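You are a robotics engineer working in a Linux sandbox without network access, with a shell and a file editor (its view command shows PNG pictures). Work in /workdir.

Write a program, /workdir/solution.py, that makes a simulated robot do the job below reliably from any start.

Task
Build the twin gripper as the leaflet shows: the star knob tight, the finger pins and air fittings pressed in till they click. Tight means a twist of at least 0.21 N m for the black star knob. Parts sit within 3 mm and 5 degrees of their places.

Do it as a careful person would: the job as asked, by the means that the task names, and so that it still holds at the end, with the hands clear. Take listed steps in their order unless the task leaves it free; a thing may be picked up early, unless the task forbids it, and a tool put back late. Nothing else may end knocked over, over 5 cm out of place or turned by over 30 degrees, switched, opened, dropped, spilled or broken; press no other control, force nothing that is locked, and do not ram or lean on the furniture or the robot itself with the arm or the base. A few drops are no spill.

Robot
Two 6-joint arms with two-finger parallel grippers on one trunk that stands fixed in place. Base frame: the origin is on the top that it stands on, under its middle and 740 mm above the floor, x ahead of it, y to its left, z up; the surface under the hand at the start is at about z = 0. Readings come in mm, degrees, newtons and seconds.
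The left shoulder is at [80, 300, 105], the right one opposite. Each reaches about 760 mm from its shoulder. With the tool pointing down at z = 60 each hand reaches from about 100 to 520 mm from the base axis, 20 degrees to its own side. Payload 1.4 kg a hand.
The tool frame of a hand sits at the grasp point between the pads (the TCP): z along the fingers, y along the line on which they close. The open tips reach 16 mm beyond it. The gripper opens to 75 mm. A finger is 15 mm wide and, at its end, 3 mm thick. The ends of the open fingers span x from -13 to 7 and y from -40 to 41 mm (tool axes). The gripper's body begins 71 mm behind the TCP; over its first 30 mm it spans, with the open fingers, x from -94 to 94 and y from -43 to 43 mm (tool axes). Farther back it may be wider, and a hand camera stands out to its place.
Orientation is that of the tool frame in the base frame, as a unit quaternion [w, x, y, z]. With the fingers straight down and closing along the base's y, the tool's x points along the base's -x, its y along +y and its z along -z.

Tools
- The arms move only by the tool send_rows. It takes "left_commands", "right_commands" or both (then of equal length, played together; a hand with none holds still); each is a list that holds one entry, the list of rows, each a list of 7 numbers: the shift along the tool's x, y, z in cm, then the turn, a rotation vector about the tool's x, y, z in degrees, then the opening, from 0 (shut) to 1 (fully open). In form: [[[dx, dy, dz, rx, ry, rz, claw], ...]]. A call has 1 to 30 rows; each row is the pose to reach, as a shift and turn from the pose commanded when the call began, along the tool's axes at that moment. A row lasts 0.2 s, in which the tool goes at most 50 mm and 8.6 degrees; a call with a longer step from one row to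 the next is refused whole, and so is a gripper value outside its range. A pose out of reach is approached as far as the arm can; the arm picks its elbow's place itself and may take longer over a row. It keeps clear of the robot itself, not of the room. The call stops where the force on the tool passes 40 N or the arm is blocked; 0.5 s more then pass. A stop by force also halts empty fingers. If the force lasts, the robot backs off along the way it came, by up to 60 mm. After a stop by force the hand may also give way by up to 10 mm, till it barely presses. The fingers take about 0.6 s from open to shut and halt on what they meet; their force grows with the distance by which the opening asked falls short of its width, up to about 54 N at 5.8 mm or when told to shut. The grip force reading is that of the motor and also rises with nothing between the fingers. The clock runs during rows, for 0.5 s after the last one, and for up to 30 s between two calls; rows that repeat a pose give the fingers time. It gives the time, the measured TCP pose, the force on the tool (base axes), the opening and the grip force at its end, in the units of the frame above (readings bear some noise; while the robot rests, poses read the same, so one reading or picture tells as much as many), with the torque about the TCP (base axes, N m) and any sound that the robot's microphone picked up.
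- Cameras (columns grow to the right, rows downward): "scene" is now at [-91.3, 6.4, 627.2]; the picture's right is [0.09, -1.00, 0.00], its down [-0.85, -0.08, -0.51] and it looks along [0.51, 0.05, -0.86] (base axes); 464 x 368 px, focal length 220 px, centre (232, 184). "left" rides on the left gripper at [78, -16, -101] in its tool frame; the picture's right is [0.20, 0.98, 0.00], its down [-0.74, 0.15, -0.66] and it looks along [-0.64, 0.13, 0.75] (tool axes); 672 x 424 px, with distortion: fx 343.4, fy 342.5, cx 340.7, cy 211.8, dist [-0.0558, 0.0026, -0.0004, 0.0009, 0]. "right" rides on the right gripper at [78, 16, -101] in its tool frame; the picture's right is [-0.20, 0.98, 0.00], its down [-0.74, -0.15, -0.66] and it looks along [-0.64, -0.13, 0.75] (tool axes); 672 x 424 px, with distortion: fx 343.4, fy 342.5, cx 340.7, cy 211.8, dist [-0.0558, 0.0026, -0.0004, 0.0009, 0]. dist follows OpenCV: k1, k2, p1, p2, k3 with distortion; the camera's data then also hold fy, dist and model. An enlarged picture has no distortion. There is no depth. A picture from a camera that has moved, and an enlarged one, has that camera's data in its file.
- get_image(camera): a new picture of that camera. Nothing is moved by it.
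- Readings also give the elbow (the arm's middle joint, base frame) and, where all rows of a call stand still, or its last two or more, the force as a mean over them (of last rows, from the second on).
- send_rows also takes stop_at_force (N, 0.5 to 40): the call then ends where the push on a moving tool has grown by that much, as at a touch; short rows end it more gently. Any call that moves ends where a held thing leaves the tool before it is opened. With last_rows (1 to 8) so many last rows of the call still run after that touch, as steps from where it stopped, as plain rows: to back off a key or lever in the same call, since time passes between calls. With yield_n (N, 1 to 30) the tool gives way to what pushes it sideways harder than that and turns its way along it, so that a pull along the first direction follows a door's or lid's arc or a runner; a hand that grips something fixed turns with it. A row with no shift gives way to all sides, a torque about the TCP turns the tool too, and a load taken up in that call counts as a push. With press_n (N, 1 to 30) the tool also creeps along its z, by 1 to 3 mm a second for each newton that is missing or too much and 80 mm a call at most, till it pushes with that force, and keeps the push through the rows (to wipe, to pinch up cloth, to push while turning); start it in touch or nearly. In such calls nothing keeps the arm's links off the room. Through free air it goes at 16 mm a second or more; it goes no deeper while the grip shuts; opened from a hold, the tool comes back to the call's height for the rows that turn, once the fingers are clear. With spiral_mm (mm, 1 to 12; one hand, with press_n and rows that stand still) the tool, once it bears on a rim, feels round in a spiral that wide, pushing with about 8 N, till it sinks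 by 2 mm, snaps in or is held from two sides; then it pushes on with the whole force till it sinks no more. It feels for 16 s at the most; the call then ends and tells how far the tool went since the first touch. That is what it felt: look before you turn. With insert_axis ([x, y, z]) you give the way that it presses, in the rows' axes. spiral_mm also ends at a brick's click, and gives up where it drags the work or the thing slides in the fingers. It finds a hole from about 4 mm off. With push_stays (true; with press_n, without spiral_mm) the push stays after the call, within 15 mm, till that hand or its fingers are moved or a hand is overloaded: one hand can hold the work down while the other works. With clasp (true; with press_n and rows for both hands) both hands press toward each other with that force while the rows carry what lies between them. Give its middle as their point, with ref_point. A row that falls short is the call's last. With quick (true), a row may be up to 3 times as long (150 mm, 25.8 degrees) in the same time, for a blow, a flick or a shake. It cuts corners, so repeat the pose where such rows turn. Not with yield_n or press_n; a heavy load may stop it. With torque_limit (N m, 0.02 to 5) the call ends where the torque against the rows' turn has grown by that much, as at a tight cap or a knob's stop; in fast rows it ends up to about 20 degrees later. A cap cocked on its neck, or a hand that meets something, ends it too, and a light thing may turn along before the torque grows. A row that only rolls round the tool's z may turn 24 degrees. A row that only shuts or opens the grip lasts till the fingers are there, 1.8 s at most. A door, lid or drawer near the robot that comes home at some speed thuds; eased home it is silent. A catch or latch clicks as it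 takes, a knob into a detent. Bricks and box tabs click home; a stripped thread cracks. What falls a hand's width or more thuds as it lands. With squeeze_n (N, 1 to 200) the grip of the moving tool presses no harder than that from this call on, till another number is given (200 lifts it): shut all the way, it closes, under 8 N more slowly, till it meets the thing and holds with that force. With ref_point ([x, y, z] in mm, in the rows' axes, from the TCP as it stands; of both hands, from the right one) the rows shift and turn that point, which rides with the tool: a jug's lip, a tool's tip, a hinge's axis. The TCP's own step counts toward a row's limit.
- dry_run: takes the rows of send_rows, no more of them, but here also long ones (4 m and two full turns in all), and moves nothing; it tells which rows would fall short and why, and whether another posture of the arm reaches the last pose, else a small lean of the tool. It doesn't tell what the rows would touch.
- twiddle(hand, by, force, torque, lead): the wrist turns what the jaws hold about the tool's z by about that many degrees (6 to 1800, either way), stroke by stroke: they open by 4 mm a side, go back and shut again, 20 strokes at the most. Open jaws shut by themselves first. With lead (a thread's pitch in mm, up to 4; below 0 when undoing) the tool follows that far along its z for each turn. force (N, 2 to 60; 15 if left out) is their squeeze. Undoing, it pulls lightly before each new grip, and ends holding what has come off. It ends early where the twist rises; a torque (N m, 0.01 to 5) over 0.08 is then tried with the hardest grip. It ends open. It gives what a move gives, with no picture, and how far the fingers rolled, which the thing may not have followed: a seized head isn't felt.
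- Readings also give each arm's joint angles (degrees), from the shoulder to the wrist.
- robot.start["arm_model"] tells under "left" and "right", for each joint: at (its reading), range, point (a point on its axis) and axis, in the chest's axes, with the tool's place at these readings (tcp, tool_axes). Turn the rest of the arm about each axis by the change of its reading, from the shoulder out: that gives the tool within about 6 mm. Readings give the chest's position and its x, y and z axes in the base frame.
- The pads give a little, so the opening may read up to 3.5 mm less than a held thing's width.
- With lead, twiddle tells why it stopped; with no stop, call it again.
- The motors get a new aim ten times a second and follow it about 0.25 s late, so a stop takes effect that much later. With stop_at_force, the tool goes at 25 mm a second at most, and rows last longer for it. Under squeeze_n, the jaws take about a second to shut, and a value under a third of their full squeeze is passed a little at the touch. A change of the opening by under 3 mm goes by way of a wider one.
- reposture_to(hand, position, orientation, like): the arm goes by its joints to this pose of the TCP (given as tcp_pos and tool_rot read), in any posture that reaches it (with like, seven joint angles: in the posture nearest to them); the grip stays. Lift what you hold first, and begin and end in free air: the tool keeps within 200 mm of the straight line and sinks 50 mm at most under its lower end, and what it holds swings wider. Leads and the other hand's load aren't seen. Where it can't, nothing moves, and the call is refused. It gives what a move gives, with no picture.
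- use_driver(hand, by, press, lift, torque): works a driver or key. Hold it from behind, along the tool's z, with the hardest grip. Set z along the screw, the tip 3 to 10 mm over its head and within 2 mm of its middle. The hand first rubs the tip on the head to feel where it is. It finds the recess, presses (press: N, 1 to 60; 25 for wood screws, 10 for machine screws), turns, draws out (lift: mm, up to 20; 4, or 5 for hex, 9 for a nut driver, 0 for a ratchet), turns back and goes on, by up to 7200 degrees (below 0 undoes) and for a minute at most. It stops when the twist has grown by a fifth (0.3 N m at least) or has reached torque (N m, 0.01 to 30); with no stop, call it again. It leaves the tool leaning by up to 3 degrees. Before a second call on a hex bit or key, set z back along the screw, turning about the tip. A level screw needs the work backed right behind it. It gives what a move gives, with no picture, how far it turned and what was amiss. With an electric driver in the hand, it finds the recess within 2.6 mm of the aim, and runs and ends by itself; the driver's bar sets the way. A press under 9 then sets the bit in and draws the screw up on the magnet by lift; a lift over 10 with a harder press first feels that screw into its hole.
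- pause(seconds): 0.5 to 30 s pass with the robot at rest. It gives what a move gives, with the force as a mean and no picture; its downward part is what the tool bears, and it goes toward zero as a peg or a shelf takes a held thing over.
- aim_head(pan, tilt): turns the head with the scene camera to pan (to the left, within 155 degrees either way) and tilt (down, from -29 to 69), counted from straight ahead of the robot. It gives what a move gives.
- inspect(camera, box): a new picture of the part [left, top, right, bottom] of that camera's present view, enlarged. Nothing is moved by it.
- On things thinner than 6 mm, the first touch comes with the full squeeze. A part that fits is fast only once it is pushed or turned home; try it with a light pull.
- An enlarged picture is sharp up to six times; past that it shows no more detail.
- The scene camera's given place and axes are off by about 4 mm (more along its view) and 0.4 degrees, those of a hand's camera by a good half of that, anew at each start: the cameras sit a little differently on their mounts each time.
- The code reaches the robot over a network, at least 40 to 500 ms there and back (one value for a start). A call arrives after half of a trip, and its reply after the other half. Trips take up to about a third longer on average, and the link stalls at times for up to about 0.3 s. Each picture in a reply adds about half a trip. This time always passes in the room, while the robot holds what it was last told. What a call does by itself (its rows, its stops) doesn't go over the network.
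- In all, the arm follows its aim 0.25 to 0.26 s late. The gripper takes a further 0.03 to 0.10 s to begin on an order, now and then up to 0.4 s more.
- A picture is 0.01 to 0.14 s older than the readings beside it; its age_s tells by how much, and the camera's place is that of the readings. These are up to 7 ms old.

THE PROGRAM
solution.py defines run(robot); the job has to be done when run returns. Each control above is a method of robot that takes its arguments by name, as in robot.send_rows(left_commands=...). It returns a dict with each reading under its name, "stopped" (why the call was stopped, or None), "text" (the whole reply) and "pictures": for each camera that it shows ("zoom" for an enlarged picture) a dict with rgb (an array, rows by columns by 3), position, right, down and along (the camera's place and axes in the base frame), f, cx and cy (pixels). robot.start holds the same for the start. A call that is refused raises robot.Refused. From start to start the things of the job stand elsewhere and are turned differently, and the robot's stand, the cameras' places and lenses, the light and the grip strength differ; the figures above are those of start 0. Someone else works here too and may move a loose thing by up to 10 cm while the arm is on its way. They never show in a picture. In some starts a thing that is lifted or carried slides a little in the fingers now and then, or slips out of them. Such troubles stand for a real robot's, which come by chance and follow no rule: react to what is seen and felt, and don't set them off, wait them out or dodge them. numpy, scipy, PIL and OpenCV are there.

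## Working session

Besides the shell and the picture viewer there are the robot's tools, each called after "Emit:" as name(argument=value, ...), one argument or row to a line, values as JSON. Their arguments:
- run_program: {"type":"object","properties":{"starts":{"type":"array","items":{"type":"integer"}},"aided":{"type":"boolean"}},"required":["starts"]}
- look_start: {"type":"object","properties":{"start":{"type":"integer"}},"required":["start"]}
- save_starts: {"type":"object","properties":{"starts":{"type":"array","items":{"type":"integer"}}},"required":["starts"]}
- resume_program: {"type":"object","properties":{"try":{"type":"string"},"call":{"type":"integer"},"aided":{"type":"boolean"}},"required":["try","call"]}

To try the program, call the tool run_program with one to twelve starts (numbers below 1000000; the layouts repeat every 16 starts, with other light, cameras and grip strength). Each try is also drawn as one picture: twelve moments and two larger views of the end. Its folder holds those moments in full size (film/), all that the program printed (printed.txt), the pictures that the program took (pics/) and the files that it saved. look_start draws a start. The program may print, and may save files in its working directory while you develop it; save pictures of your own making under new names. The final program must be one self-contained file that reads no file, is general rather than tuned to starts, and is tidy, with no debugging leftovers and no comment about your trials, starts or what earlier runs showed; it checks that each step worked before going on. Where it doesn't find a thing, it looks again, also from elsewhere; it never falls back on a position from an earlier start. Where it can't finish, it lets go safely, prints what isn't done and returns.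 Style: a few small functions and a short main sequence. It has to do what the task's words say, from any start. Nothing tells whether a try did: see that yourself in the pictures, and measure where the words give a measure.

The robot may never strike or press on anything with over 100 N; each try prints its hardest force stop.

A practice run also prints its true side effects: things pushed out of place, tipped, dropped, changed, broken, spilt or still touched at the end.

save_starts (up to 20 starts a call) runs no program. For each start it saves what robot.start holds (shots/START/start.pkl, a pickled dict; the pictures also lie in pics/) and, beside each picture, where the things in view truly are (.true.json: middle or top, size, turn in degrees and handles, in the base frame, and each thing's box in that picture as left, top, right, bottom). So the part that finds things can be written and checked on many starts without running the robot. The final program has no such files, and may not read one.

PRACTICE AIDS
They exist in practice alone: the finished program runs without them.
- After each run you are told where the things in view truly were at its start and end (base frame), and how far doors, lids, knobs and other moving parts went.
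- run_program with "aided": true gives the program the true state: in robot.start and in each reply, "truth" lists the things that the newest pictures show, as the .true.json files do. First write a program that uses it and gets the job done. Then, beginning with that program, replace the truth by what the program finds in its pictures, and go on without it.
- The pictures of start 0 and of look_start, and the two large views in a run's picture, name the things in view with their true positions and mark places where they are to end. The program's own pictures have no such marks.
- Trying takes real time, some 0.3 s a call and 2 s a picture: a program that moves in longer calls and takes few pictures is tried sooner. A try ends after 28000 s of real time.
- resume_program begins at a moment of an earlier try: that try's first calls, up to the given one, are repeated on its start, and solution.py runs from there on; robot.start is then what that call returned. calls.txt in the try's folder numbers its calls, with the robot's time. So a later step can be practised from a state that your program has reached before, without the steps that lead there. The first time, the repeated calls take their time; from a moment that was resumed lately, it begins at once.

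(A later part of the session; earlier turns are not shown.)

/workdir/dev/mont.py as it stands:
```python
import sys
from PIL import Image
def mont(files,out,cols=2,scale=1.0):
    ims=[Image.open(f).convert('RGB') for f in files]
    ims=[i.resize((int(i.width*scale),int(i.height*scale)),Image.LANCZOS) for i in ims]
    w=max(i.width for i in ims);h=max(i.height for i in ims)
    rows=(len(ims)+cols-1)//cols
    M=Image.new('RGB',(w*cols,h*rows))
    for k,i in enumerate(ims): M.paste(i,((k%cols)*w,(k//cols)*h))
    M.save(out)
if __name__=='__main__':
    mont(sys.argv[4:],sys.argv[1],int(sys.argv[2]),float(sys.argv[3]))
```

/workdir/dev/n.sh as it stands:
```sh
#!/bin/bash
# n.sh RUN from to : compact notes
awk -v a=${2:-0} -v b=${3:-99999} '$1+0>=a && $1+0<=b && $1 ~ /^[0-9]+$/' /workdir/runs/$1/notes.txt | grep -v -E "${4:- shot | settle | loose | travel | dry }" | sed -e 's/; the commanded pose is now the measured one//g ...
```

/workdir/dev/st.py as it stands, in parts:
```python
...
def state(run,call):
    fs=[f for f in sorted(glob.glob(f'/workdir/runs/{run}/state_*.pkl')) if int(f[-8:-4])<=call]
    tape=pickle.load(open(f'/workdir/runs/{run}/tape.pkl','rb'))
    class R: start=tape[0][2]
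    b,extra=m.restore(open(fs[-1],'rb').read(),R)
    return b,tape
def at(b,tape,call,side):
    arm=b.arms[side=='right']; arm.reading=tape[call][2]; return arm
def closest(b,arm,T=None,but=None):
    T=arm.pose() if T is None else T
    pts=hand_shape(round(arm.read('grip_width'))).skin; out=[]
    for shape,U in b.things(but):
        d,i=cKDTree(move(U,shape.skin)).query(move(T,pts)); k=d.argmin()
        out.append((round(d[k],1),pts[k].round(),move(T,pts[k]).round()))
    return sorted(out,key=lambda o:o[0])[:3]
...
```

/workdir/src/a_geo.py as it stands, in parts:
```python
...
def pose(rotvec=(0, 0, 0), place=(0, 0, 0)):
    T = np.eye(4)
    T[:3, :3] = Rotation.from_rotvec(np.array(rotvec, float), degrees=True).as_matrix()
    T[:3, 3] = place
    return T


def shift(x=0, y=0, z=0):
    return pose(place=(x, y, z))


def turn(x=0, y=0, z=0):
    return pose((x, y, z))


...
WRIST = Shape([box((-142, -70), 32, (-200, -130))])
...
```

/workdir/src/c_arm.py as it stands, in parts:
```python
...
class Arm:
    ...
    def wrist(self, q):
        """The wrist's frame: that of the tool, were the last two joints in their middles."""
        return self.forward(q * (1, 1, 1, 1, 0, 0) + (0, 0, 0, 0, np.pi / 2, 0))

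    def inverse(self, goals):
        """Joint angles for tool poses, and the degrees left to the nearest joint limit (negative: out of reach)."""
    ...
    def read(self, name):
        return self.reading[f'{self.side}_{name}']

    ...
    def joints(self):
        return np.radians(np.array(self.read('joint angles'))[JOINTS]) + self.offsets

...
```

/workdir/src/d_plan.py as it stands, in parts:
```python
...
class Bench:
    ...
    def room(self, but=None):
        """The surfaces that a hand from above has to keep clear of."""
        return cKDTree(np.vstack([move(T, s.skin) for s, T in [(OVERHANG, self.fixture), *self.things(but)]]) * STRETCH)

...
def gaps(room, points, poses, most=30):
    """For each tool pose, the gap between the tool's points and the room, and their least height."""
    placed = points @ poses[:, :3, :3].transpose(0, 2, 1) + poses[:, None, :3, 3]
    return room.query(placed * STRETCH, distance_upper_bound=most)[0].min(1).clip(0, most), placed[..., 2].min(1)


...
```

```bash
cd /workdir; dev/n.sh 031_start47 0 9999 " shot | settle | travel | dry | approach | loose | seat " 150 | awk '!/TAP|load|roll|pull/ || n++<22'; echo; dev/n.sh 032_start48 0 9999 " shot | settle | travel | dry | approach | loose | seat | load " 150
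```

```text
 15 PLAN star knob None right ('right', -130, 30.5, 0) 4.49 [131.38 238.77 9.99]
 18 > {} ['right hand out of reach, approached as far as the arm can: row 16 (row 16: the arm would meet the other arm; short by 10.0 mm and 1.0 degre
 23 sight star knob 0.41 0.68 [-0.97 -0.79 1.59 1.59 1.75 -3.62]
 31 gripped 28.90 50.60 [32.05 42.64 69.76 -8.56 0.39 3.95]
 33 load 0.35 [-2.39 0.73 -1.55 3.42 0.84 -4.6 ]
 33 load 0.36 [-2.36 0.72 -1.54 3.42 0.84 -4.61]
 84 spots ['44.5 262,203 t90', '43.4 307,158 t90', '43.5 350,156 t90', '44.5 350,156 t90', '49.9 380,123 t90', '45.2 290,165 t90', '45.3 290,165 t90',
 89 load 0.39 [-1.81 4.71 -0.31 4.77 1.16 -5.52]
 89 load 0.39 [-1.77 4.76 -0.37 4.74 1.14 -5.47]
 103 PLAN star knob None left ('left', -70, 30.5, 0) 0.97 [300.2 165.2 16.03]
 109 sight star knob 0.66 0.69 [ 0.36 -0.63 -1.83 0.82 -1.06 -0.67]
 118 TROUBLE the left hand is held back
 135 PLAN star knob None left ('left', -75, 30.5, 0) 4.48 [294.42 163.23 15.37]
 140 sight star knob 0.63 0.67 [ 0.4 -0.16 -2.14 0.42 0.96 -0.47]
 143 gripped 28.60 49.90 [ 0.03 104.99 -0.15 -10.42 0.7 13.9 ]
 145 load 0.65 [-0.03 -0.06 0.05 -0.39 -0.83 -0.53]
 192 spots ['9.7 216,168 t45', '34.7 349,171 t45', '7.2 261,168 t45', '34.8 394,126 t45', '11.2 260,215 t45', '34.9 304,171 t45', '34.8 348,171 t45', 
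 196 load 0.67 [-0.2 0.02 -0.03 0.03 -0.01 -0.06]
 211 PLAN star knob 0 right ('right', 0, 30.5, 0) 3.60 [255.09 164.89 12.9 ]
 218 sight star knob 0.45 0.58 [ 2.05 -2.44 -0.46 1.1 1.48 0.37]
 218 TROUBLE the star knob has gone
 236 PLAN star knob 0 right ('right', 0, 30.5, 0) 7.56 [252.75 162.09 13. ]
 243 sight star knob 0.42 0.62 [ 1.63 -2.41 -0.72 0.53 1.38 0.37]
 245 gripped 28.60 49.90 [ 0.16 -179.79 0.19 0.05 -0.02 21.53]
 248 load 0.67 [0.36 0.38 1.19 0.2 0.09 0.33]
 251 load 0.65 [-0.09 -0.01 0.14 -0.05 0. 0.06]
 264 TAP star knob 0 [ 0.08 0.7 0.44 -1.86 -0.55 6.61]
 264 roll 240 0 Mz 0.05 w 28.60
 265 pull 3.94 [0.2, -0.9, -0.9]
 267 load 0.66 [-0.03 -0.69 0.15 0.13 0. 0.06]
 277 TAP star knob 1 [-0.21 0.47 0.17 -1.56 -0.16 6.37]
 277 roll 240 0 Mz -0.03 w 28.60
 278 pull 3.72 [-1.1, -1.4, -0.9]
 280 load 0.65 [-0.02 -0.5 0.06 0. 0.01 0.2 ]
 292 TAP star knob 2 [ 0.61 0.94 -0.06 -1.11 0.04 6.89]
 292 roll 240 0 Mz 0.00 w 28.60
 293 pull 5.07 [-0.3, -0.1, -0.9]
 295 load 0.66 [ 0.38 -0.87 0.35 0.13 0.02 0.13]
 308 TAP star knob 3 [-0.14 0.34 0.03 -0.78 0.2 7.82]
 308 roll 240 0 Mz 0.04 w 28.60
 413 TROUBLE the star knob does not go in
 497 spots ['1.6 165,-60 t0', '2.7 120,75 t0', '2.2 119,30 t0', '2.2 120,30 t0', '1.7 165,-61 t0', '1.6 165,-61 t0', '2.3 165,75 t0', '1.8 120,-60 t0'
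 514 PLAN star knob 0 right ('right', 0, 30.5, 0) 0.09 [165. -60. 10.]
 520 sight star knob 0.61 0.50 [ 0.27 0.49 0.19 -0.28 0.03 0.32]
 524 gripped 28.60 50.10 [ -0.33 179.84 -0.12 -0.49 -0.4 21.19]
 683 TROUBLE the star knob does not go in
 767 spots ['1.7 165,-60 t0', '2.8 120,75 t0', '2.2 119,30 t0', '2.3 120,30 t0', '1.7 165,-61 t0', '1.7 165,-61 t0', '2.4 165,75 t0', '1.8 120,-60 t0'
 785 PLAN star knob 0 right ('right', 0, 30.5, 0) 0.13 [165. -60. 10.]
 792 sight star knob 0.63 0.50 [ 0. 0.16 -0.21 -0.44 0.15 0.71]
 797 gripped 28.60 49.70 [-46.25 173.89 -0.12 -0.39 -0.05 21.05]
 844 END 2266.20 1327.85

 15 PLAN gripper unit None right ('right', -50, 40, 2) 8.98 [173.3 185.76 20.36]
 22 sight gripper unit 0.85 0.90 [-0.31 0.14 0.12 0.65 -1.49 0.55]
 29 gripped 39.60 54.30 [ 0.02 129.98 -0.05 -26.73 -0.07 32.42]
 65 spots ['40.5 369,217 t90', '39.9 390,190 t90', '40.8 338,234 t90', '40.6 414,172 t90', '40.3 273,273 t90', '39.7 318,273 t90', '44.1 397,189 t90',
 86 PLAN gripper unit None right ('right', -45, 40, 2) 3.83 [300. 255. 20.53]
 93 sight gripper unit 0.85 0.91 [0.04 1.03 0.14 0.76 1.75 1.16]
 97 gripped 39.60 54.40 [ -0.35 134.76 0.07 -24.53 -0.76 35.36]
 131 spots ['40.7 369,217 t90', '40.5 390,190 t90', '41.7 338,234 t90', '41.1 273,273 t90', '44.4 318,273 t90', '40.9 367,268 t90', '43.5 98,-47 t90',
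 152 PLAN gripper unit None right ('right', -45, 40, 2) 3.90 [390. 165. 20.53]
 160 sight gripper unit 0.78 0.92 [-0.07 0.09 -0.03 0.6 -1.66 0.8 ]
 169 gripped 39.60 53.80 [ 0.08 135.18 -0.22 -23.4 0.13 35.83]
 207 spots ['40.8 369,217 t90', '44.6 390,190 t90', '41.9 338,234 t90', '41.1 273,273 t90', '44.4 318,273 t90', '40.9 367,268 t90', '43.5 98,-47 t90',
 230 PLAN gripper unit None right ('right', -45, 40, 2) 3.98 [255. 300. 20.53]
 237 sight gripper unit 0.87 0.90 [0.11 0.78 0.1 0.42 0.34 0.22]
 242 gripped 39.60 53.60 [ 0.07 135. 0.08 -24.9 -0.17 35.36]
 278 spots ['40.7 369,217 t90', '44.6 390,190 t90', '41.1 273,273 t90', '42.6 338,234 t90', '44.4 318,273 t90', '40.8 367,268 t90', '43.5 98,-47 t90',
 296 PLAN gripper unit None right ('right', -45, 40, 2) 3.99 [345. 210. 20.53]
 303 sight gripper unit 0.85 0.92 [-0.03 -0.45 0.05 1.11 0.9 1.27]
 309 gripped 39.60 53.60 [ -0.09 135.22 -0.19 -23.26 -0.02 36.2 ]
 359 spots ['44.7 369,217 t90', '44.6 390,190 t90', '41.4 338,234 t90', '41.1 273,273 t90', '44.4 318,273 t90', '40.9 367,268 t90', '43.4 98,-47 t90',
 383 PLAN gripper unit None right ('right', -40, 40, 2) 4.71 [345. 255. 20.53]
 391 sight gripper unit 0.84 0.91 [-0.17 -0.27 -0.36 1.3 0.42 1.96]
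 398 gripped 39.60 54.00 [ -0.27 139.93 -0.18 -21.66 0.41 37.92]
 462 spots ['6.6 115,-59 t0', '34.3 114,-105 t0', '6.6 115,-57 t0', '7.9 115,-104 t0', '10.1 115,-102 t0', '45.5 369,217 t90', '45.4 390,190 t90', '42
 481 PLAN gripper unit 1 left ('left', 0, 40, 2) 1.26 [120. -60. 25.23]
 487 sight gripper unit 0.85 0.89 [-0.33 0.38 -0.12 -0.86 -0.78 0.85]
 494 gripped 39.50 53.50 [ -0.01 180. -0.02 0.51 0.32 46.19]
 515 TAP gripper unit 0 [ 0.65 -0.35 0.05 0.73 1.92 -0.32]
 516 push False [-0.5, 0.6, -1.3]
 519 sight gripper unit 0.87 0.89 [-0.11 0.18 -0.01 0.22 -0.45 -0.88]
 519 seated [-0.11 0.18 -0.01 0.22 -0.45 -0.88]
 520 END 944.90 598.83
```

```bash
cd /workdir; grep -E " shot " runs/030_start52/notes.txt | awk '{printf "%s:%s%s ", $1,$3,substr($4,1,2)}' | cut -c1-700; echo; cd runs/030_start52; python3 ../../dev/mont.py /tmp/m.png 3 0.7 v004_glance.jpg v006_load.jpg v007_glance.jpg v009_glance.jpg v010_glance.jpg v011_glance.jpg; cd /workdir; python3 - <<'E'
exec(open('dev/st.py').read())
np.set_printoptions(precision=1,suppress=True)
b,t=state('031_start47',264); arm=b.arms[1]
T=arm.pose(); print(np.degrees(arm.joints()), np.degrees(arm.offsets), np.degrees(arm.limits).T)
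about=shift(*(T@arm.grip)[:3,3])
q,mg=arm.inverse([about@turn(z=-a)@inv(about)@T for a in range(0,240,14)]); print(mg); print(np.degrees(q[::4]))
b,t=state('030_start52',71)
for c in range(62,73):
    if t[c][0]=='send_rows':
        arm=at(b,t,c,'right'); print(c,np.degrees(arm.joints()),arm.pose()[:3,3],closest(b,arm)[0], gaps(b.room(),WRIST.skin,arm.wrist(arm.joints()[None]))[0])
E
```

```text
18:1gl 21:2si 29:3lo 59:4gl 61:5lo 73:6lo 164:7gl 166:8lo 198:9gl 205:10gl 216:11gl 228:12gl 231:13si 237:14lo 298:15gl 300:16lo 336:17gl 339:18si 369:19gl 372:20si 377:21lo 378:22se 381:23lo 382:24se 404:25lo 443:26gl 445:27lo 465:28gl 468:29si 495:30gl 501:31gl 506:32gl 509:33si 517:34lo 518:35se 521:36lo 522:37se 539:38lo 585:39gl 587:40lo 606:41gl 609:42si 641:43gl 644:44si 652:45lo 653:46se 655:47lo 656:48se 

[ 48.3  23.2  83.5  72.6  89.5 106.9] [ 0.1  0.  -0.2 -1.6  1.   3.3] [[-148.  -88.    2.  -88.    2. -118.]
 [ 173.  118.  175.   88.  178.  118.]]
[  7.9  -6.9 -22.  -37.5 -53.3 -61.4 -45.6 -30.  -14.7   0.2  12.5  11.    9.5   7.9   6.3   5.    4.    3.5]
[[  48.2   23.2   83.5   72.7   89.4  106.8]
 [  53.4   16.7   92.4   70.    90.1  168. ]
 [  60.    20.2   87.8   71.6   90.6 -129.4]
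 [  61.1   30.5   72.7   77.    90.5  -72.3]
 [  56.9   39.2   58.9   82.4   90.   -20.5]]
62 [ 61.2  18.  113.5  10.6  80.2  77.5] [209.1 128.3  43.7] (np.float64(0.4), array([-90., -45., -69.]), array([279.,  32.,  70.])) [30.]
63 [ 61.   17.7 114.4   9.1  79.4  77.8] [209.2 128.4  45. ] (np.float64(0.7), array([-87., -45., -98.]), array([273.,  14.,  92.])) [30.]
64 [ 60.9  17.7 114.4   9.3  79.4  77.8] [209.3 127.7  44.6] (np.float64(0.9), array([-92., -45., -85.]), array([279.,  21.,  81.])) [30.]
65 [ 60.8  17.6 114.5   9.4  79.4  77.9] [209.1 126.5  43.7] (np.float64(0.6), array([-94., -41., -69.]), array([284.,  32.,  70.])) [30.]
66 [ 60.8  17.6 114.6   9.5  79.4  77.8] [209.6 125.8  43.4] (np.float64(0.7), array([-76., -45., -99.]), array([262.,  14.,  92.])) [30.]
67 [ 60.7  17.8 114.7  10.   79.6  78.2] [209.1 124.   40.6] (np.float64(0.5), array([-91., -45., -98.]), array([276.,   9.,  89.])) [30.]
68 [ 60.7  17.7 114.8   9.9  79.5  78. ] [209.  123.6  40.4] (np.float64(0.1), array([-91., -45., -98.]), array([276.,   9.,  89.])) [30.]
69 [ 60.7  17.8 114.7  10.1  79.6  78.2] [209.5 123.4  40. ] (np.float64(0.3), array([-94., -38., -69.]), array([284.,  31.,  70.])) [30.]
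70 [ 60.6  17.6 115.    9.9  79.3  78. ] [209.2 122.6  40.1] (np.float64(1.0), array([-81., -45., -89.]), array([267.,  16.,  81.])) [30.]
71 [ 60.8  18.  114.7   7.1  78.7  77.5] [210.5 132.1  45.5] (np.float64(0.8), array([-94., -39., -80.]), array([285.,  32.,  81.])) [30.]
72 [ 60.7  15.3 110.6  17.6  79.4  77.8] [207.7 122.3  66.9] (np.float64(1.7), array([-90., -45., -69.]), array([278.,  26.,  93.])) [30.]
```

View /tmp/m.png

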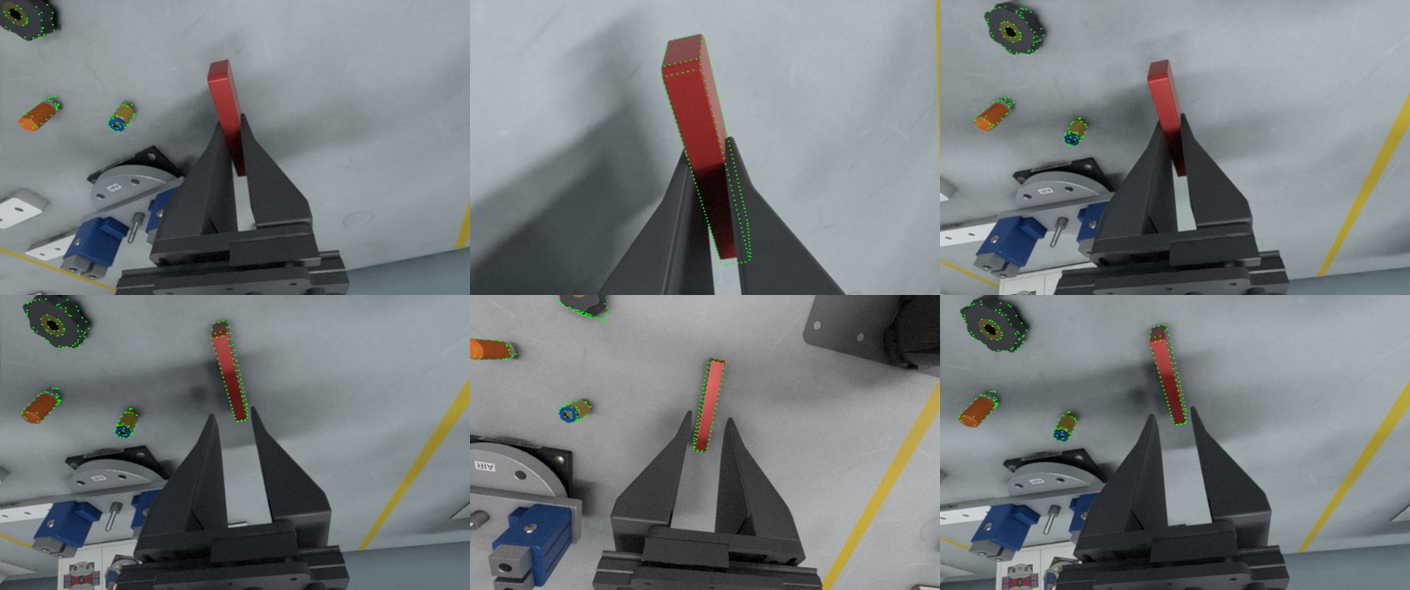

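```bash
cd /workdir; ls; wc -l src/*.py; cat build.sh; cat src/a_geo.py
```

```text
bak
build.sh
dev
pics
runs
shots
solution.py
src
start0
states
  259 src/a_geo.py
  243 src/b_vis.py
  222 src/c_arm.py
  271 src/d_plan.py
  156 src/e_job.py
  315 src/f_build.py
 1466 total
#!/bin/bash
cd /workdir
if [ "$1" = final ]; then cat src/*.py | grep -v '  # dev$' > solution.py; else cat src/*.py dev/debug.py $1 > solution.py; fi
python3 -c "import ast;ast.parse(open('/workdir/solution.py').read())" && wc -l solution.py
"""Builds the twin gripper on its fixture.

Things are found by fitting their shapes to the pictures. Lengths are in mm, angles in degrees
(joints in radians), and a pose is a 4 x 4 matrix in the base frame.
"""
from contextlib import suppress
from copy import copy
from dataclasses import dataclass, replace
from functools import cached_property, lru_cache
from itertools import cycle

import cv2
import numpy as np
from numpy.linalg import inv, norm
from scipy.optimize import least_squares
from scipy.spatial import ConvexHull, cKDTree
from scipy.spatial.transform import Rotation


class Trouble(Exception):
    """A step did not work out."""


# ---------------------------------------------------------------- poses

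def pose(rotvec=(0, 0, 0), place=(0, 0, 0)):
    T = np.eye(4)
    T[:3, :3] = Rotation.from_rotvec(np.array(rotvec, float), degrees=True).as_matrix()
    T[:3, 3] = place
    return T


def shift(x=0, y=0, z=0):
    return pose(place=(x, y, z))


def turn(x=0, y=0, z=0):
    return pose((x, y, z))


def rotvec(T):
    return Rotation.from_matrix(T[..., :3, :3]).as_rotvec(degrees=True)


def move(T, points):
    return points @ T[:3, :3].T + T[:3, 3]


def twist(T):
    return np.concatenate([rotvec(T), T[..., :3, 3]], -1)


def unit(v):
    return v / (norm(v, axis=-1, keepdims=True) + 1e-12)


def between(A, B, share):
    D = inv(A) @ B
    return A @ pose(share * rotvec(D), share * D[:3, 3])


def tilt(T):
    return np.degrees(np.arccos(np.clip(T[..., 2, 2], -1, 1)))


def lowest(points, T):
    return (T[..., 2, :3] @ points.T).min(-1) + T[..., 2, 3]


# ---------------------------------------------------------------- shapes

class Solid:
    """A convex piece: its corners, face planes, and edges with the normals of their two faces.

    A piece with rounded edges is given by its core, which the true surface wraps at the distance bevel.
    """

    def __init__(self, points, colour=None, bevel=0):
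        self.points, self.colour, self.bevel = np.array(points, float), colour, bevel
        hull = ConvexHull(self.points)
        faces, self.triangles = hull.equations, self.points[hull.simplices]
        self.planes = faces[np.unique(faces.round(4), axis=0, return_index=True)[1]]
        self.edges = np.array([
            [*np.delete(self.triangles[i], k, 0), faces[i, :3], faces[j, :3]]
            for i, near in enumerate(hull.neighbors) for k, j in enumerate(near)
            if i < j and faces[i, :3] @ faces[j, :3] < 0.9999])


def circle(r, z, at=(0, 0), n=32):
    a = np.arange(n) * 2 * np.pi / n
    r *= 1 + 3.3 / n ** 2
    return np.c_[at[0] + r * np.cos(a), at[1] + r * np.sin(a), np.full(n, z)]


def rod(r, z, colour=None, at=(0, 0), n=32, chamfer=0, bevel=0):
    r, low, high = r - bevel, z[0] + bevel, z[1] - bevel
    rings = [(r, low), (r, high - chamfer), (r - chamfer, high)]
    return Solid(np.vstack([circle(*ring, at, n) for ring in rings[:2 + (chamfer > 0)]]), colour, bevel)


def box(x, y, z, colour=None, cut=0, bevel=0):
    x, y, z = (np.sort((-s, s) if np.isscalar(s) else s) + (bevel, -bevel) for s in (x, y, z))
    return Solid([(a - np.sign(a) * u, b - np.sign(b) * v, c) for a in x for b in y for c in z
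                  for u, v in {(0, cut), (cut, 0)}], colour, bevel)


def mark(points, normal=(0, 0, 1)):
    """A closed line drawn on a face, such as the rim of a hole."""
    return np.array([[points[i - 1], points[i], normal, normal] for i in range(len(points))], float)


class Shape:
    """Convex solids and marks on them."""

    def __init__(self, solids, marks=()):
        self.solids, self.marks = list(solids), list(marks)
        self.edges = np.vstack([s.edges for s in self.solids] + self.marks)
        self.bevels = np.zeros(len(self.edges))
        self.bevels[:sum(len(s.edges) for s in self.solids)] = [s.bevel for s in self.solids for _ in s.edges]
        bend = (self.edges[:, 2] * self.edges[:, 3]).sum(1)
        self.sharp = (bend < 0.85) | (bend > 0.99999)
        self.corners = np.vstack([s.points for s in self.solids])
        self.middle = (self.corners.min(0) + self.corners.max(0)) / 2
        self.colours = sorted({s.colour for s in self.solids} - {None})

    @cached_property
    def skin(self):
        """Points all over the surface, some 3 mm apart, or more on large solids."""
        clouds = []
        for solid in self.solids:
            step, points = np.clip(np.ptp(solid.points, axis=0).max() / 25, 3, 9), []
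            for a, b, c in solid.triangles:
                u, v = np.meshgrid(*(np.linspace(0, 1, int(1.2 * norm(p - a) / step) + 2) for p in (b, c)))
                inside = u + v <= 1.001
                points.append(a + np.outer(u[inside], b - a) + np.outer(v[inside], c - a))
            points = np.vstack(points)
            clouds.append(points[np.unique(np.round(points / step), axis=0, return_index=True)[1]])
        return np.vstack(clouds)

    def hides(self, eye, points):
        """Tells for each point whether the shape is in the way of the eye."""
        hidden = np.zeros(len(points), bool)
        for solid in self.solids:
            normal, offset = solid.planes[:, :3].T, solid.planes[:, 3]
            if (eye @ normal + offset).max() > 0:
                slope = (eye - points) @ normal
                t = -(points @ normal + offset + 0.05) / np.where(abs(slope) < 1e-9, 1e-9, slope)
                hidden |= np.where(slope < 0, t, 0).max(1).clip(0) < np.where(slope >= 0, t, 1).min(1)
        return hidden

    def outline(self, eye, step):
        """Evenly spread points on the edges that the eye sees, and the edges' directions there."""
        p, q, a, b = self.edges.transpose(1, 0, 2)
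        front_a, front_b = ((a * (eye - p)).sum(1) > 0), ((b * (eye - p)).sum(1) > 0)
        seen, across = (front_a != front_b) | (front_a & self.sharp), np.cross(q - p, p - eye)
        out = unit(np.where((front_a != front_b)[:, None], across * (across * (a + b)).sum(1)[:, None], a + b))
        p, along = (p + self.bevels[:, None] * out)[seen], (q - p)[seen]
        ends = np.cumsum(norm(np.cross(along, unit(p - eye)), axis=1))
        at = np.arange(step / 2, ends[-1], step)
        i = np.searchsorted(ends, at)
        points = p[i] + ((ends[i] - at) / np.diff(ends, prepend=0)[i])[:, None] * along[i]
        free = ~self.hides(eye, points)
        return points[free], unit(along[i])[free]


def join(things):
    """One shape made of several (shape, pose) pairs."""
    solids = [Solid(move(T, s.points), s.colour, s.bevel) for shape, T in things for s in shape.solids]
    return Shape(solids, [m @ T[:3, :3].T + np.outer((1, 1, 0, 0), T[:3, 3]) for shape, T in things for m in shape.marks])


BOTH = (-1, 1)
OPEN = 75
FIXTURE = Shape(
    [box(50, 50, (0, 7.9), bevel=1.4), rod(55, (18, 32.2), n=64, bevel=1.1), box(21, 72.9, (31, 42), bevel=1.6),
     rod(6, (40, 50.1), bevel=0.4), rod(2.9, (48, 74.2), n=16, chamfer=1)]
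    + [rod(2.97, (40, 50.9), at=(11 * a, 55 * b), n=16, chamfer=0.7) for a in BOTH for b in BOTH],
    [mark(circle(4.25, 32.2, (-37.1, 25 * s))) for s in BOTH]
    + [mark([(-44.5, -7.05, 32.2), (-44.5, 7.05, 32.2), (-37.1, 7.05, 32.2), (-37.1, -7.05, 32.2)])])
OVERHANG = Shape([rod(55, (0, 18)), box(21, 72.9, (0, 31))])
UNIT = Shape(
    [box((10, 26), 15, (0, 12.1), 'blue', bevel=0.85), box(15, 20, (0, 40), 'blue', cut=1.5, bevel=0.9)]
    + [box(8.8, (2.65 * s, 19.3 * s), (38, 49.85), bevel=0.25) for s in BOTH],
    [mark(circle(3.93, 49.85, (0, 11 * s))) for s in BOTH]
    + [mark([(-15, y * s, z) for y, z in ((6.8, 3.3), (9.3, 3.3), (9.3, 36.7), (6.8, 36.7))], (-1, 0, 0))
       for s in BOTH])
BAR = Shape([box(39, 12, (0, 11), 'red', cut=1.4, bevel=1)], [mark(circle(3.73, 11))])
KNOB = Shape(
    [rod(7.7, (0, 8.8), 'black'), rod(13.8, (8.8, 18.85), 'black')]
    + [rod(4.7, (8.8, 18.75), 'black', at, 16) for at in circle(10.4, 0, n=7)] + [rod(6.18, (19.9, 20), 'gold')],
    [mark(circle(3.27, 20))])
PIN = Shape([rod(3.5, (0, 10), bevel=0.5), rod(6.55, (8.8, 12.1), bevel=0.3),
             rod(6.5, (11, 37.05), 'orange', chamfer=1.2, bevel=0.55)])
FITTING = Shape([rod(4.1, (0, 10), 'brass', bevel=0.5), rod(7, (9.1, 25.6), 'brass'), rod(6.47, (27.1, 29.9), 'blue')],
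                [mark(circle(2.94, 29.9))])
HOLDERS = [Shape([box(17.5, half, (0, 16), cut=3)], [mark(circle(4, 16, (0, y))) for y in holes])
           for half, holes in ((80, (-60, -20, 20, 60)), (45, (-22.5, 22.5)))]
LEAFLET = Shape([Solid([(x + d, 210 * s, z) for x, z in ((0, 0), (152, 263)) for d in (0, 2) for s in BOTH])])
POLE = Shape([rod(52, (0, 15), at=(6, 0)), Solid(np.vstack([circle(30, 0, (6, 0)), circle(27, 350, (-65, 0))]))])
FINGER_CUTS = ((14.5, -5.96, 5.73, 0, 2.93), (-13.09, -29.29, 6.37, 0.67, 7.4),    # z, far x, near x, inner y, outer y
               (-41.5, -53.08, 7.13, 2.15, 18.46))
OPEN_FINGERS = Shape(
    Solid([(x, s * (OPEN / 2 + y), z) for z, far, near, inner, outer in FINGER_CUTS[i:i + 2]
           for x, y in ((far, inner), (near, inner), (near, outer), (max(far, -9.25), outer))])
    for s in BOTH for i in (0, 1))
WRIST = Shape([box((-142, -70), 32, (-200, -130))])


@lru_cache(None)
def hand_shape(opening):
    """The room that the hand takes up, in the tool frame."""
    solids = [box((-94, 20), 45, (-105, -69)), box((-94, 102), 43, (-240, -104))]
    for s in BOTH:
        solids += [box((-93, 14), (s * opening / 2, s * (opening / 2 + 22)), (-71, -52)),
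                   Solid([(x, s * (opening / 2 + y), z) for z, far, near, thick in ((14.5, -6, 5.7, 3), (-52, -70, 9, 21))
                          for x in (far, near) for y in (0, thick)])]
    return Shape(solids)


@dataclass(eq=False)
class Kind:
    name: str
    shape: Shape
    period: float       # the turn about its axis after which it looks the same; 0 if it is round
    grips: list         # (pose of the pads' ends on it, width between the pads)
    seats: tuple        # its places on the fixture
    depth: float        # its height over the seat where it may first touch
    entered: float      # the height under which it has found its way in
    falls: tuple        # the turns about x and y by which it may fall over, after one about its axis

    @cached_property
    def rests(self):
        """The ways in which it may rest on the table, upright first, with its middle over the origin."""
        return [shift(*-move(R, self.shape.middle)[:2], max(s.bevel - lowest(s.points, R) for s in self.shape.solids)) @ R
                for R in (turn(x, y) @ turn(z=z) for x, y, z in ((0, 0, 0), *self.falls))]

    @cached_property
    def turns(self):
        """The turns about its axis that make no difference to how it is held or seated."""
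        return [turn(z=a) for a in (ROUND if self.period < 90 else range(0, 360, self.period))]


def grips(angles, height, width, tip=0):
    return [(shift(z=height) @ turn(x=tip) @ turn(z=a), width) for a in angles]


ROUND = range(0, 360, 15)
UNITS = Kind('gripper unit', UNIT, 360, grips((90, 270), 23, 30) + grips((0, 180), 34, 40),
             tuple(shift(0, 55 * s, 42) @ turn(z=-90 * s) for s in BOTH), 9, 5,
             ((90, 0, 0), (-90, 0, 0), (0, -90, 0), (0, 111, 0), (0, 180, 0)))
BARS = Kind('clamp bar', BAR, 180, grips((0, 180), 6.5, 23.9) + grips((0, 180), 5.5, 11, 90),
            (shift(z=54) @ turn(z=90),), 28, 16, ((90, 0, 0),))
KNOBS = Kind('star knob', KNOB, 360 / 7, grips(ROUND, 10.5, 30.5), (shift(z=65),), 9.5, 8.5,
             ((0, -45, 0), (0, -45, 17), (0, -45, 34), (0, -90, 0), (0, -90, 26), (0, 180, 0)))
PINS = Kind('finger pin', PIN, 0, grips(ROUND, 23, 12.9),
            tuple(shift(11 * a, 55 * b, 83) for a in BOTH for b in BOTH), 10, 12, ((0, 90, 0), (0, 180, 0)))
FITTINGS = Kind('air fitting', FITTING, 0, grips(ROUND, 20, 14),
                tuple(shift(-37.1, 25 * s, 23) for s in BOTH), 10, 12, ((0, 90, 0), (0, 180, 0)))
KINDS = UNITS, BARS, KNOBS, PINS, FITTINGS
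```

```bash
cd /workdir; cat src/b_vis.py
```

```text
# ---------------------------------------------------------------- pictures

COLOURS = dict(red=(-15, 8, 0.3, 2), orange=(8, 27, 0.3, 2), blue=(205, 250, 0.28, 2),    # hue and strength ranges
               brass=(27, 52, 0.22, 0.74), gold=(22, 78, 0.17, 0.74))


class View:
    """An undistorted picture with its camera's pose; blockers are (shape, pose) pairs that may hide things."""

    def __init__(self, picture, camera=None, blockers=()):
        self.rgb, self.f = picture['rgb'], picture['f']
        self.centre = np.array([picture['cx'], picture['cy']]) - 0.5
        self.size = np.array(self.rgb.shape[1::-1])
        self.camera = camera_pose(picture) if camera is None else camera
        self.eye, self.blockers = self.camera[:3, 3], list(blockers)
        self.smooth = cv2.GaussianBlur(self.rgb.astype(np.float32), (0, 0), 0.7)

    def pixel(self, points):
        p = (points - self.eye) @ self.camera[:3, :3]
        return p[..., :2] / p[..., 2:].clip(1) * self.f + self.centre

    def ray(self, pixel):
        return self.camera[:3, :3] @ np.r_[(pixel - self.centre) / self.f, 1]

    def ground(self, pixel, height):
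        ray = self.ray(pixel)
        return self.eye + ray * (height - self.eye[2]) / min(ray[2], -0.01)

    def sees(self, points, blockers=()):
        u = self.pixel(points)
        free = (u > 5).all(1) & (u < self.size - 7).all(1)
        for shape, T in [*self.blockers, *blockers]:
            free[free] = ~shape.hides(move(inv(T), self.eye), move(inv(T), points[free]))
        return free

    def outline(self, shape, T, blockers=(), spacing=4):
        """Points on the shape's visible edges, their pixels, and the edges' normals in the picture."""
        eye = move(inv(T), self.eye)
        points, along = shape.outline(eye, spacing * norm(eye) / self.f)
        points, ahead = move(T, points), move(T, points + 0.1 * along)
        free = self.sees(points, blockers)
        u = self.pixel(points[free])
        return points[free], u, unit(self.pixel(ahead[free]) - u) @ [[0, 1], [-1, 0]]

    @cached_property
    def edge_maps(self):
        """How much each place looks like an edge, for twelve directions, at half size."""
        grey = cv2.GaussianBlur(np.sqrt(self.smooth + 10), (0, 0), 1.2)
        gx, gy = (cv2.Sobel(grey, cv2.CV_32F, *d, scale=1 / 8) for d in ((1, 0), (0, 1)))
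        xx, xy, yy = ((a * b).mean(2) for a, b in ((gx, gx), (gx, gy), (gy, gy)))
        maps = []
        for a in np.arange(12) * np.pi / 6:
            m = cv2.blur((xx - yy) * np.cos(a) + 2 * xy * np.sin(a) - (xx + yy) / 2, (3, 3))
            m = np.sqrt(m.clip(0)).astype(np.float32)
            m = cv2.resize(m / (m + 0.05), None, fx=0.5, fy=0.5, interpolation=cv2.INTER_AREA)
            m = cv2.GaussianBlur(m, (0, 0), 0.8)
            maps.append(m - cv2.blur(m, (15, 15)))
        return np.array(maps)

    @cached_property
    def colours(self):
        """How much each pixel has of each of the parts' colours, with the table taken for grey."""
        balanced = self.smooth / np.median(self.smooth[self.smooth.max(2) > 0.7 * self.smooth.mean()], 0)
        hue, strength, light = cv2.split(cv2.cvtColor(balanced.astype(np.float32), cv2.COLOR_RGB2HSV))
        masks = {name: np.clip(0.5 + np.minimum(strength - pale, vivid - strength) / 0.1, 0, 1)
                 * ((hue - low) % 360 < high - low) for name, (low, high, pale, vivid) in COLOURS.items()}
        masks['black'] = np.clip((0.8 - light) / 0.3, 0, 1) * np.clip((0.6 - strength) / 0.2, 0, 1)
        return masks


def camera_pose(picture):
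    axes = np.array([picture['right'], picture['down'], picture['along']]).T
    return pose(Rotation.from_matrix(axes).as_rotvec(degrees=True), picture['position'])


def slide(view, shape, T, reach, blockers=()):
    """Slides the shape's outline over the picture; gives the best score and the pixel shift for it."""
    _, u, normal = view.outline(shape, T, blockers, 5)
    r = int(reach / 2)
    bins = np.round(np.arctan2(normal[:, 1], normal[:, 0]) * 12 / np.pi).astype(int) % 12
    height, width = view.edge_maps.shape[1:]
    score = np.zeros((2 * r + 1, 2 * r + 1), np.float32)
    for (x, y), k in zip(np.round((u - 0.5) / 2).astype(int), bins):
        x0, x1, y0, y1 = max(x - r, 0), min(x + r + 1, width), max(y - r, 0), min(y + r + 1, height)
        score[y0 - y + r:y1 - y + r, x0 - x + r:x1 - x + r] += view.edge_maps[k, y0:y1, x0:x1]
    y, x = np.unravel_index(score.argmax(), score.shape)
    return score.max() / (len(u) + 30), 2.0 * np.array([x - r, y - r])


def nearest_edges(view, u, normal, spread):
    """Offsets along the normals to the picture's nearest strong edges, and a weight for each."""
    steps = np.arange(-int(2.5 * spread + 2), int(2.5 * spread + 2) + 1)
    rays = u[:, None] + steps[None, :, None] * normal[:, None]
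    side = (normal @ [[0, 1], [-1, 0]])[:, None]
    profile = sum(cv2.remap(view.smooth, (rays + a * side).astype(np.float32), None, cv2.INTER_LINEAR,
                            borderMode=cv2.BORDER_REPLICATE) for a in range(-2, 3)) / 5
    slope = np.sqrt(((profile[:, 2:] - profile[:, :-2]) ** 2).mean(2)) / 2
    a, b, c, steps = slope[:, :-2], slope[:, 1:-1], slope[:, 2:], steps[2:-2]
    score = np.where((b >= a) & (b > c), b / (b + 3) * np.exp(-0.5 * (steps / spread) ** 2), 0)
    best = np.arange(len(u)), score.argmax(1)
    a, b, c = a[best], b[best], c[best]
    offset = steps[best[1]] + np.clip(0.5 * (a - c) / (a - 2 * b + c - 1e-6), -0.5, 0.5)
    return offset, np.where(score[best] > 0, (b / (b + 3)) ** 2, 0)


def fit(views, shape, T, doubt, frame=None, start=None, blockers=(), rough=1.5):
    """Fits the shape's edges to the pictures; gives its pose and the share of its edges that were found.

    doubt tells how far the pose T may be off: three turns and three shifts, in the given frame.
    The search begins at start, which may be off by rough mm.
    """
    frame = shift(*move(T, shape.middle)) if frame is None else frame
    held, prior = inv(frame) @ T, np.diag(0.5 / np.square(doubt))
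    T = T if start is None else start
    x = twist(inv(frame) @ T @ inv(held))
    for share in (1, 0.7, 0.5, 0.3, 0.2, 0.1, 0, 0):
        matches = []
        for view in views:
            points, u, normal = view.outline(shape, T, blockers)
            spread = 1 + share * np.clip(rough * view.f / norm(frame[:3, 3] - view.eye), 2.5, 12)
            if len(u) > 12:
                offset, weight = nearest_edges(view, u, normal, spread)
                matches.append((view, move(inv(T), points), u + normal * offset[:, None], normal, weight, spread))
        if not matches:
            return T, 0
        for _ in range(3):
            H, b, found = prior, -prior @ x, []
            for view, points, goal, normal, weight, spread in matches:
                p = move(inv(view.camera) @ T, points)
                miss = ((goal - view.pixel(move(T, points))) * normal).sum(1)
                g = np.c_[normal, -(normal * p[:, :2]).sum(1) / p[:, 2]] * view.f / p[:, 2:]
                g = g @ view.camera[:3, :3].T @ (frame @ pose(x[:3]))[:3, :3]
                J = np.c_[np.radians(np.cross(move(held, points), g)), g]
                w = weight / (1 + (miss / (0.7 * spread)) ** 2) ** 2
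                H, b = H + J.T @ (J * w[:, None]), b + J.T @ (w * miss)
                found += list((abs(miss) < 1.2) & (weight > 0.1))
            x += np.linalg.solve(H, b)
            T = frame @ pose(x[:3], x[3:]) @ held
    return T, np.mean(found)


def track(views, shape, T, doubt, reach, frame=None, turns=((0, 0, 0),), blockers=(), rough=1.5):
    """Like fit, for a shape that may be off by reach mm and by one of the turns."""
    view, frame = views[0], shift(*move(T, shape.middle)) if frame is None else frame
    guesses = []
    for angles in turns:
        U = frame @ pose(angles) @ inv(frame) @ T
        middle = move(U, shape.middle)
        score, step = slide(view, shape, U, reach * view.f / norm(middle - view.eye), blockers)
        ray = unit(view.ray(view.pixel(middle) + step))
        guesses.append((score, shift(*view.eye + ray * norm(middle - view.eye) - middle) @ U))
    starts = [T] + [U for _, U in sorted(guesses, key=lambda g: -g[0])[:2]]
    return max((fit(views, shape, T, doubt, frame, U, blockers, rough) for U in starts), key=lambda f: f[1])


def scan(view, shape, guesses, reach):
    """The best (score, pose) by its edges for a shape that stands within reach pixels of a guess."""
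    results = []
    for T in guesses:
        score, step = slide(view, shape, T, reach)
        middle = move(T, shape.middle)
        results.append((score, shift(*view.ground(view.pixel(middle) + step, middle[2]) - middle) @ T))
    fits = [fit([view], shape, T, (0.5, 0.5, 10, 10, 10, 6))[0] for _, T in sorted(results, key=lambda r: -r[0])[:4]]
    return max(((slide(view, shape, T, 0)[0], T) for T in fits), key=lambda f: f[0])


def likeness(view, shape, T, reach=0):
    """Matches the shape's colours with the picture; gives the best score and the pose shifted to it."""
    middle = move(T, shape.middle)
    scale = 1.2 * norm(middle - view.eye) / view.f
    u = view.pixel(move(T, shape.corners))
    corner, size = u.min(0) - 5 / scale, (np.ptp(u, axis=0) * scale + 11).clip(1, 250).astype(int)

    def paint(canvas, solid, at, value):
        hull = cv2.convexHull(((view.pixel(move(at, solid.points)) - corner) * scale).astype(np.float32))
        cv2.fillConvexPoly(canvas, (hull * 16).clip(-3e5, 3e5).astype(np.int32), value, shift=4)

    known = cv2.warpAffine(np.ones(view.rgb.shape[:2], np.uint8), np.c_[np.eye(2) * scale, -corner * scale], size)
    for other, at in view.blockers:
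        for solid in other.solids:
            p = move(inv(view.camera) @ at, solid.points)
            if p[:, 2].min() > 5 and norm(p.mean(0)) < norm(middle - view.eye):
                paint(known, solid, at, 0)
    labels = np.zeros_like(known)
    for i in np.argsort([-norm(move(T, solid.points.mean(0)) - view.eye) for solid in shape.solids]):
        paint(labels, shape.solids[i], T, int(i) + 1)
    known[np.isin(labels, [i + 1 for i, s in enumerate(shape.solids) if not s.colour])] = 0
    around, scores = cv2.dilate(labels, np.ones((9, 9))) > 0, []
    crop = np.c_[np.eye(2) * scale, reach - corner * scale]
    for colour in shape.colours:
        whole = np.isin(labels, [i + 1 for i, s in enumerate(shape.solids) if s.colour == colour])
        inside, outside = known * (cv2.erode(whole.astype(np.uint8), np.ones((2, 2))) > 0), known * (around & ~whole)
        template = inside / max(inside.sum(), 0.3 * whole.sum(), 1) - outside / max(outside.sum(), 1)
        seen = cv2.warpAffine(view.colours[colour], crop, tuple(int(s) + 2 * reach for s in size))
        scores.append((whole.sum(), cv2.matchTemplate(seen, template.astype(np.float32), cv2.TM_CCORR)))
    scores = [score for area, score in scores if area >= 0.04 * max(area for area, _ in scores)]
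    score = (np.mean(scores, 0) + np.min(scores, 0)) / 2
    y, x = np.unravel_index(score.argmax(), score.shape)
    step = (np.array([x, y]) - reach) / scale
    return score.max(), shift(*view.ground(view.pixel(middle) + step, middle[2]) - middle) @ T


def candidates(view, kind, rest, pixel):
    """The likeliest few poses for a part that shows at the pixel and rests in a given way."""
    shape, period = kind.shape, kind.period if abs(rest[2, 2]) > 0.9 else 360
    place, chosen = shift(*view.ground(pixel, move(rest, shape.middle)[2])[:2]), []
    guesses = [likeness(view, shape, place @ turn(z=a) @ rest, 26)
               for a in np.linspace(0, period, int(period / 12) or 1, endpoint=False)]
    reach = 6 * view.f / norm(place[:3, 3] - view.eye)
    guesses = [(score + 1.5 * slide(view, shape, T, reach)[0], T) for score, T in guesses if score > 0.35]
    for _, T in sorted(guesses, key=lambda g: -g[0]):
        if all(norm(rotvec(inv(U) @ T)) > 0.06 * period for U in chosen):
            chosen.append(T)
    return chosen[:3]


def recognise(view, kind, pixel):
    """The best (score, pose) for a part of this kind that shows at the pixel, upright or fallen over."""
    results = [(0, None)]
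    for rest in kind.rests:
        for T in candidates(view, kind, rest, pixel):
            T, found = track([view], kind.shape, T, (0.7, 0.7, 10, 5, 5, 2), 7)
            results.append((0.55 * likeness(view, kind.shape, T, 1)[0] + 0.45 * found - 0.04 * (tilt(rest) > 1), T))
        if max(score for score, _ in results) > 0.84:
            break
    return max(results, key=lambda r: r[0])


def detect(view, kind, wanted):
    """All (score, pose) of loose parts of this kind in the picture whose places are wanted."""
    shape, results = kind.shape, []
    for colour in shape.colours:
        mask = cv2.morphologyEx((view.colours[colour] > 0.6).astype(np.uint8), cv2.MORPH_OPEN, np.ones((2, 2)))
        _, _, stats, centres = cv2.connectedComponentsWithStats(mask)
        for area, pixel in zip(stats[1:, cv2.CC_STAT_AREA], centres[1:]):
            spot = view.ground(pixel, shape.middle[2])
            size = area * (norm(spot - view.eye) / view.f) ** 2 / np.ptp(shape.corners, axis=0).prod() ** (2 / 3)
            fresh = all(score < 0.7 or norm(spot - move(T, shape.middle)) > 15 for score, T in results)
            if 0.05 < size < 4 and fresh and wanted(spot):
                results.append(recognise(view, kind, pixel))
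    return [r for r in results if r[0] > 0.4]
```

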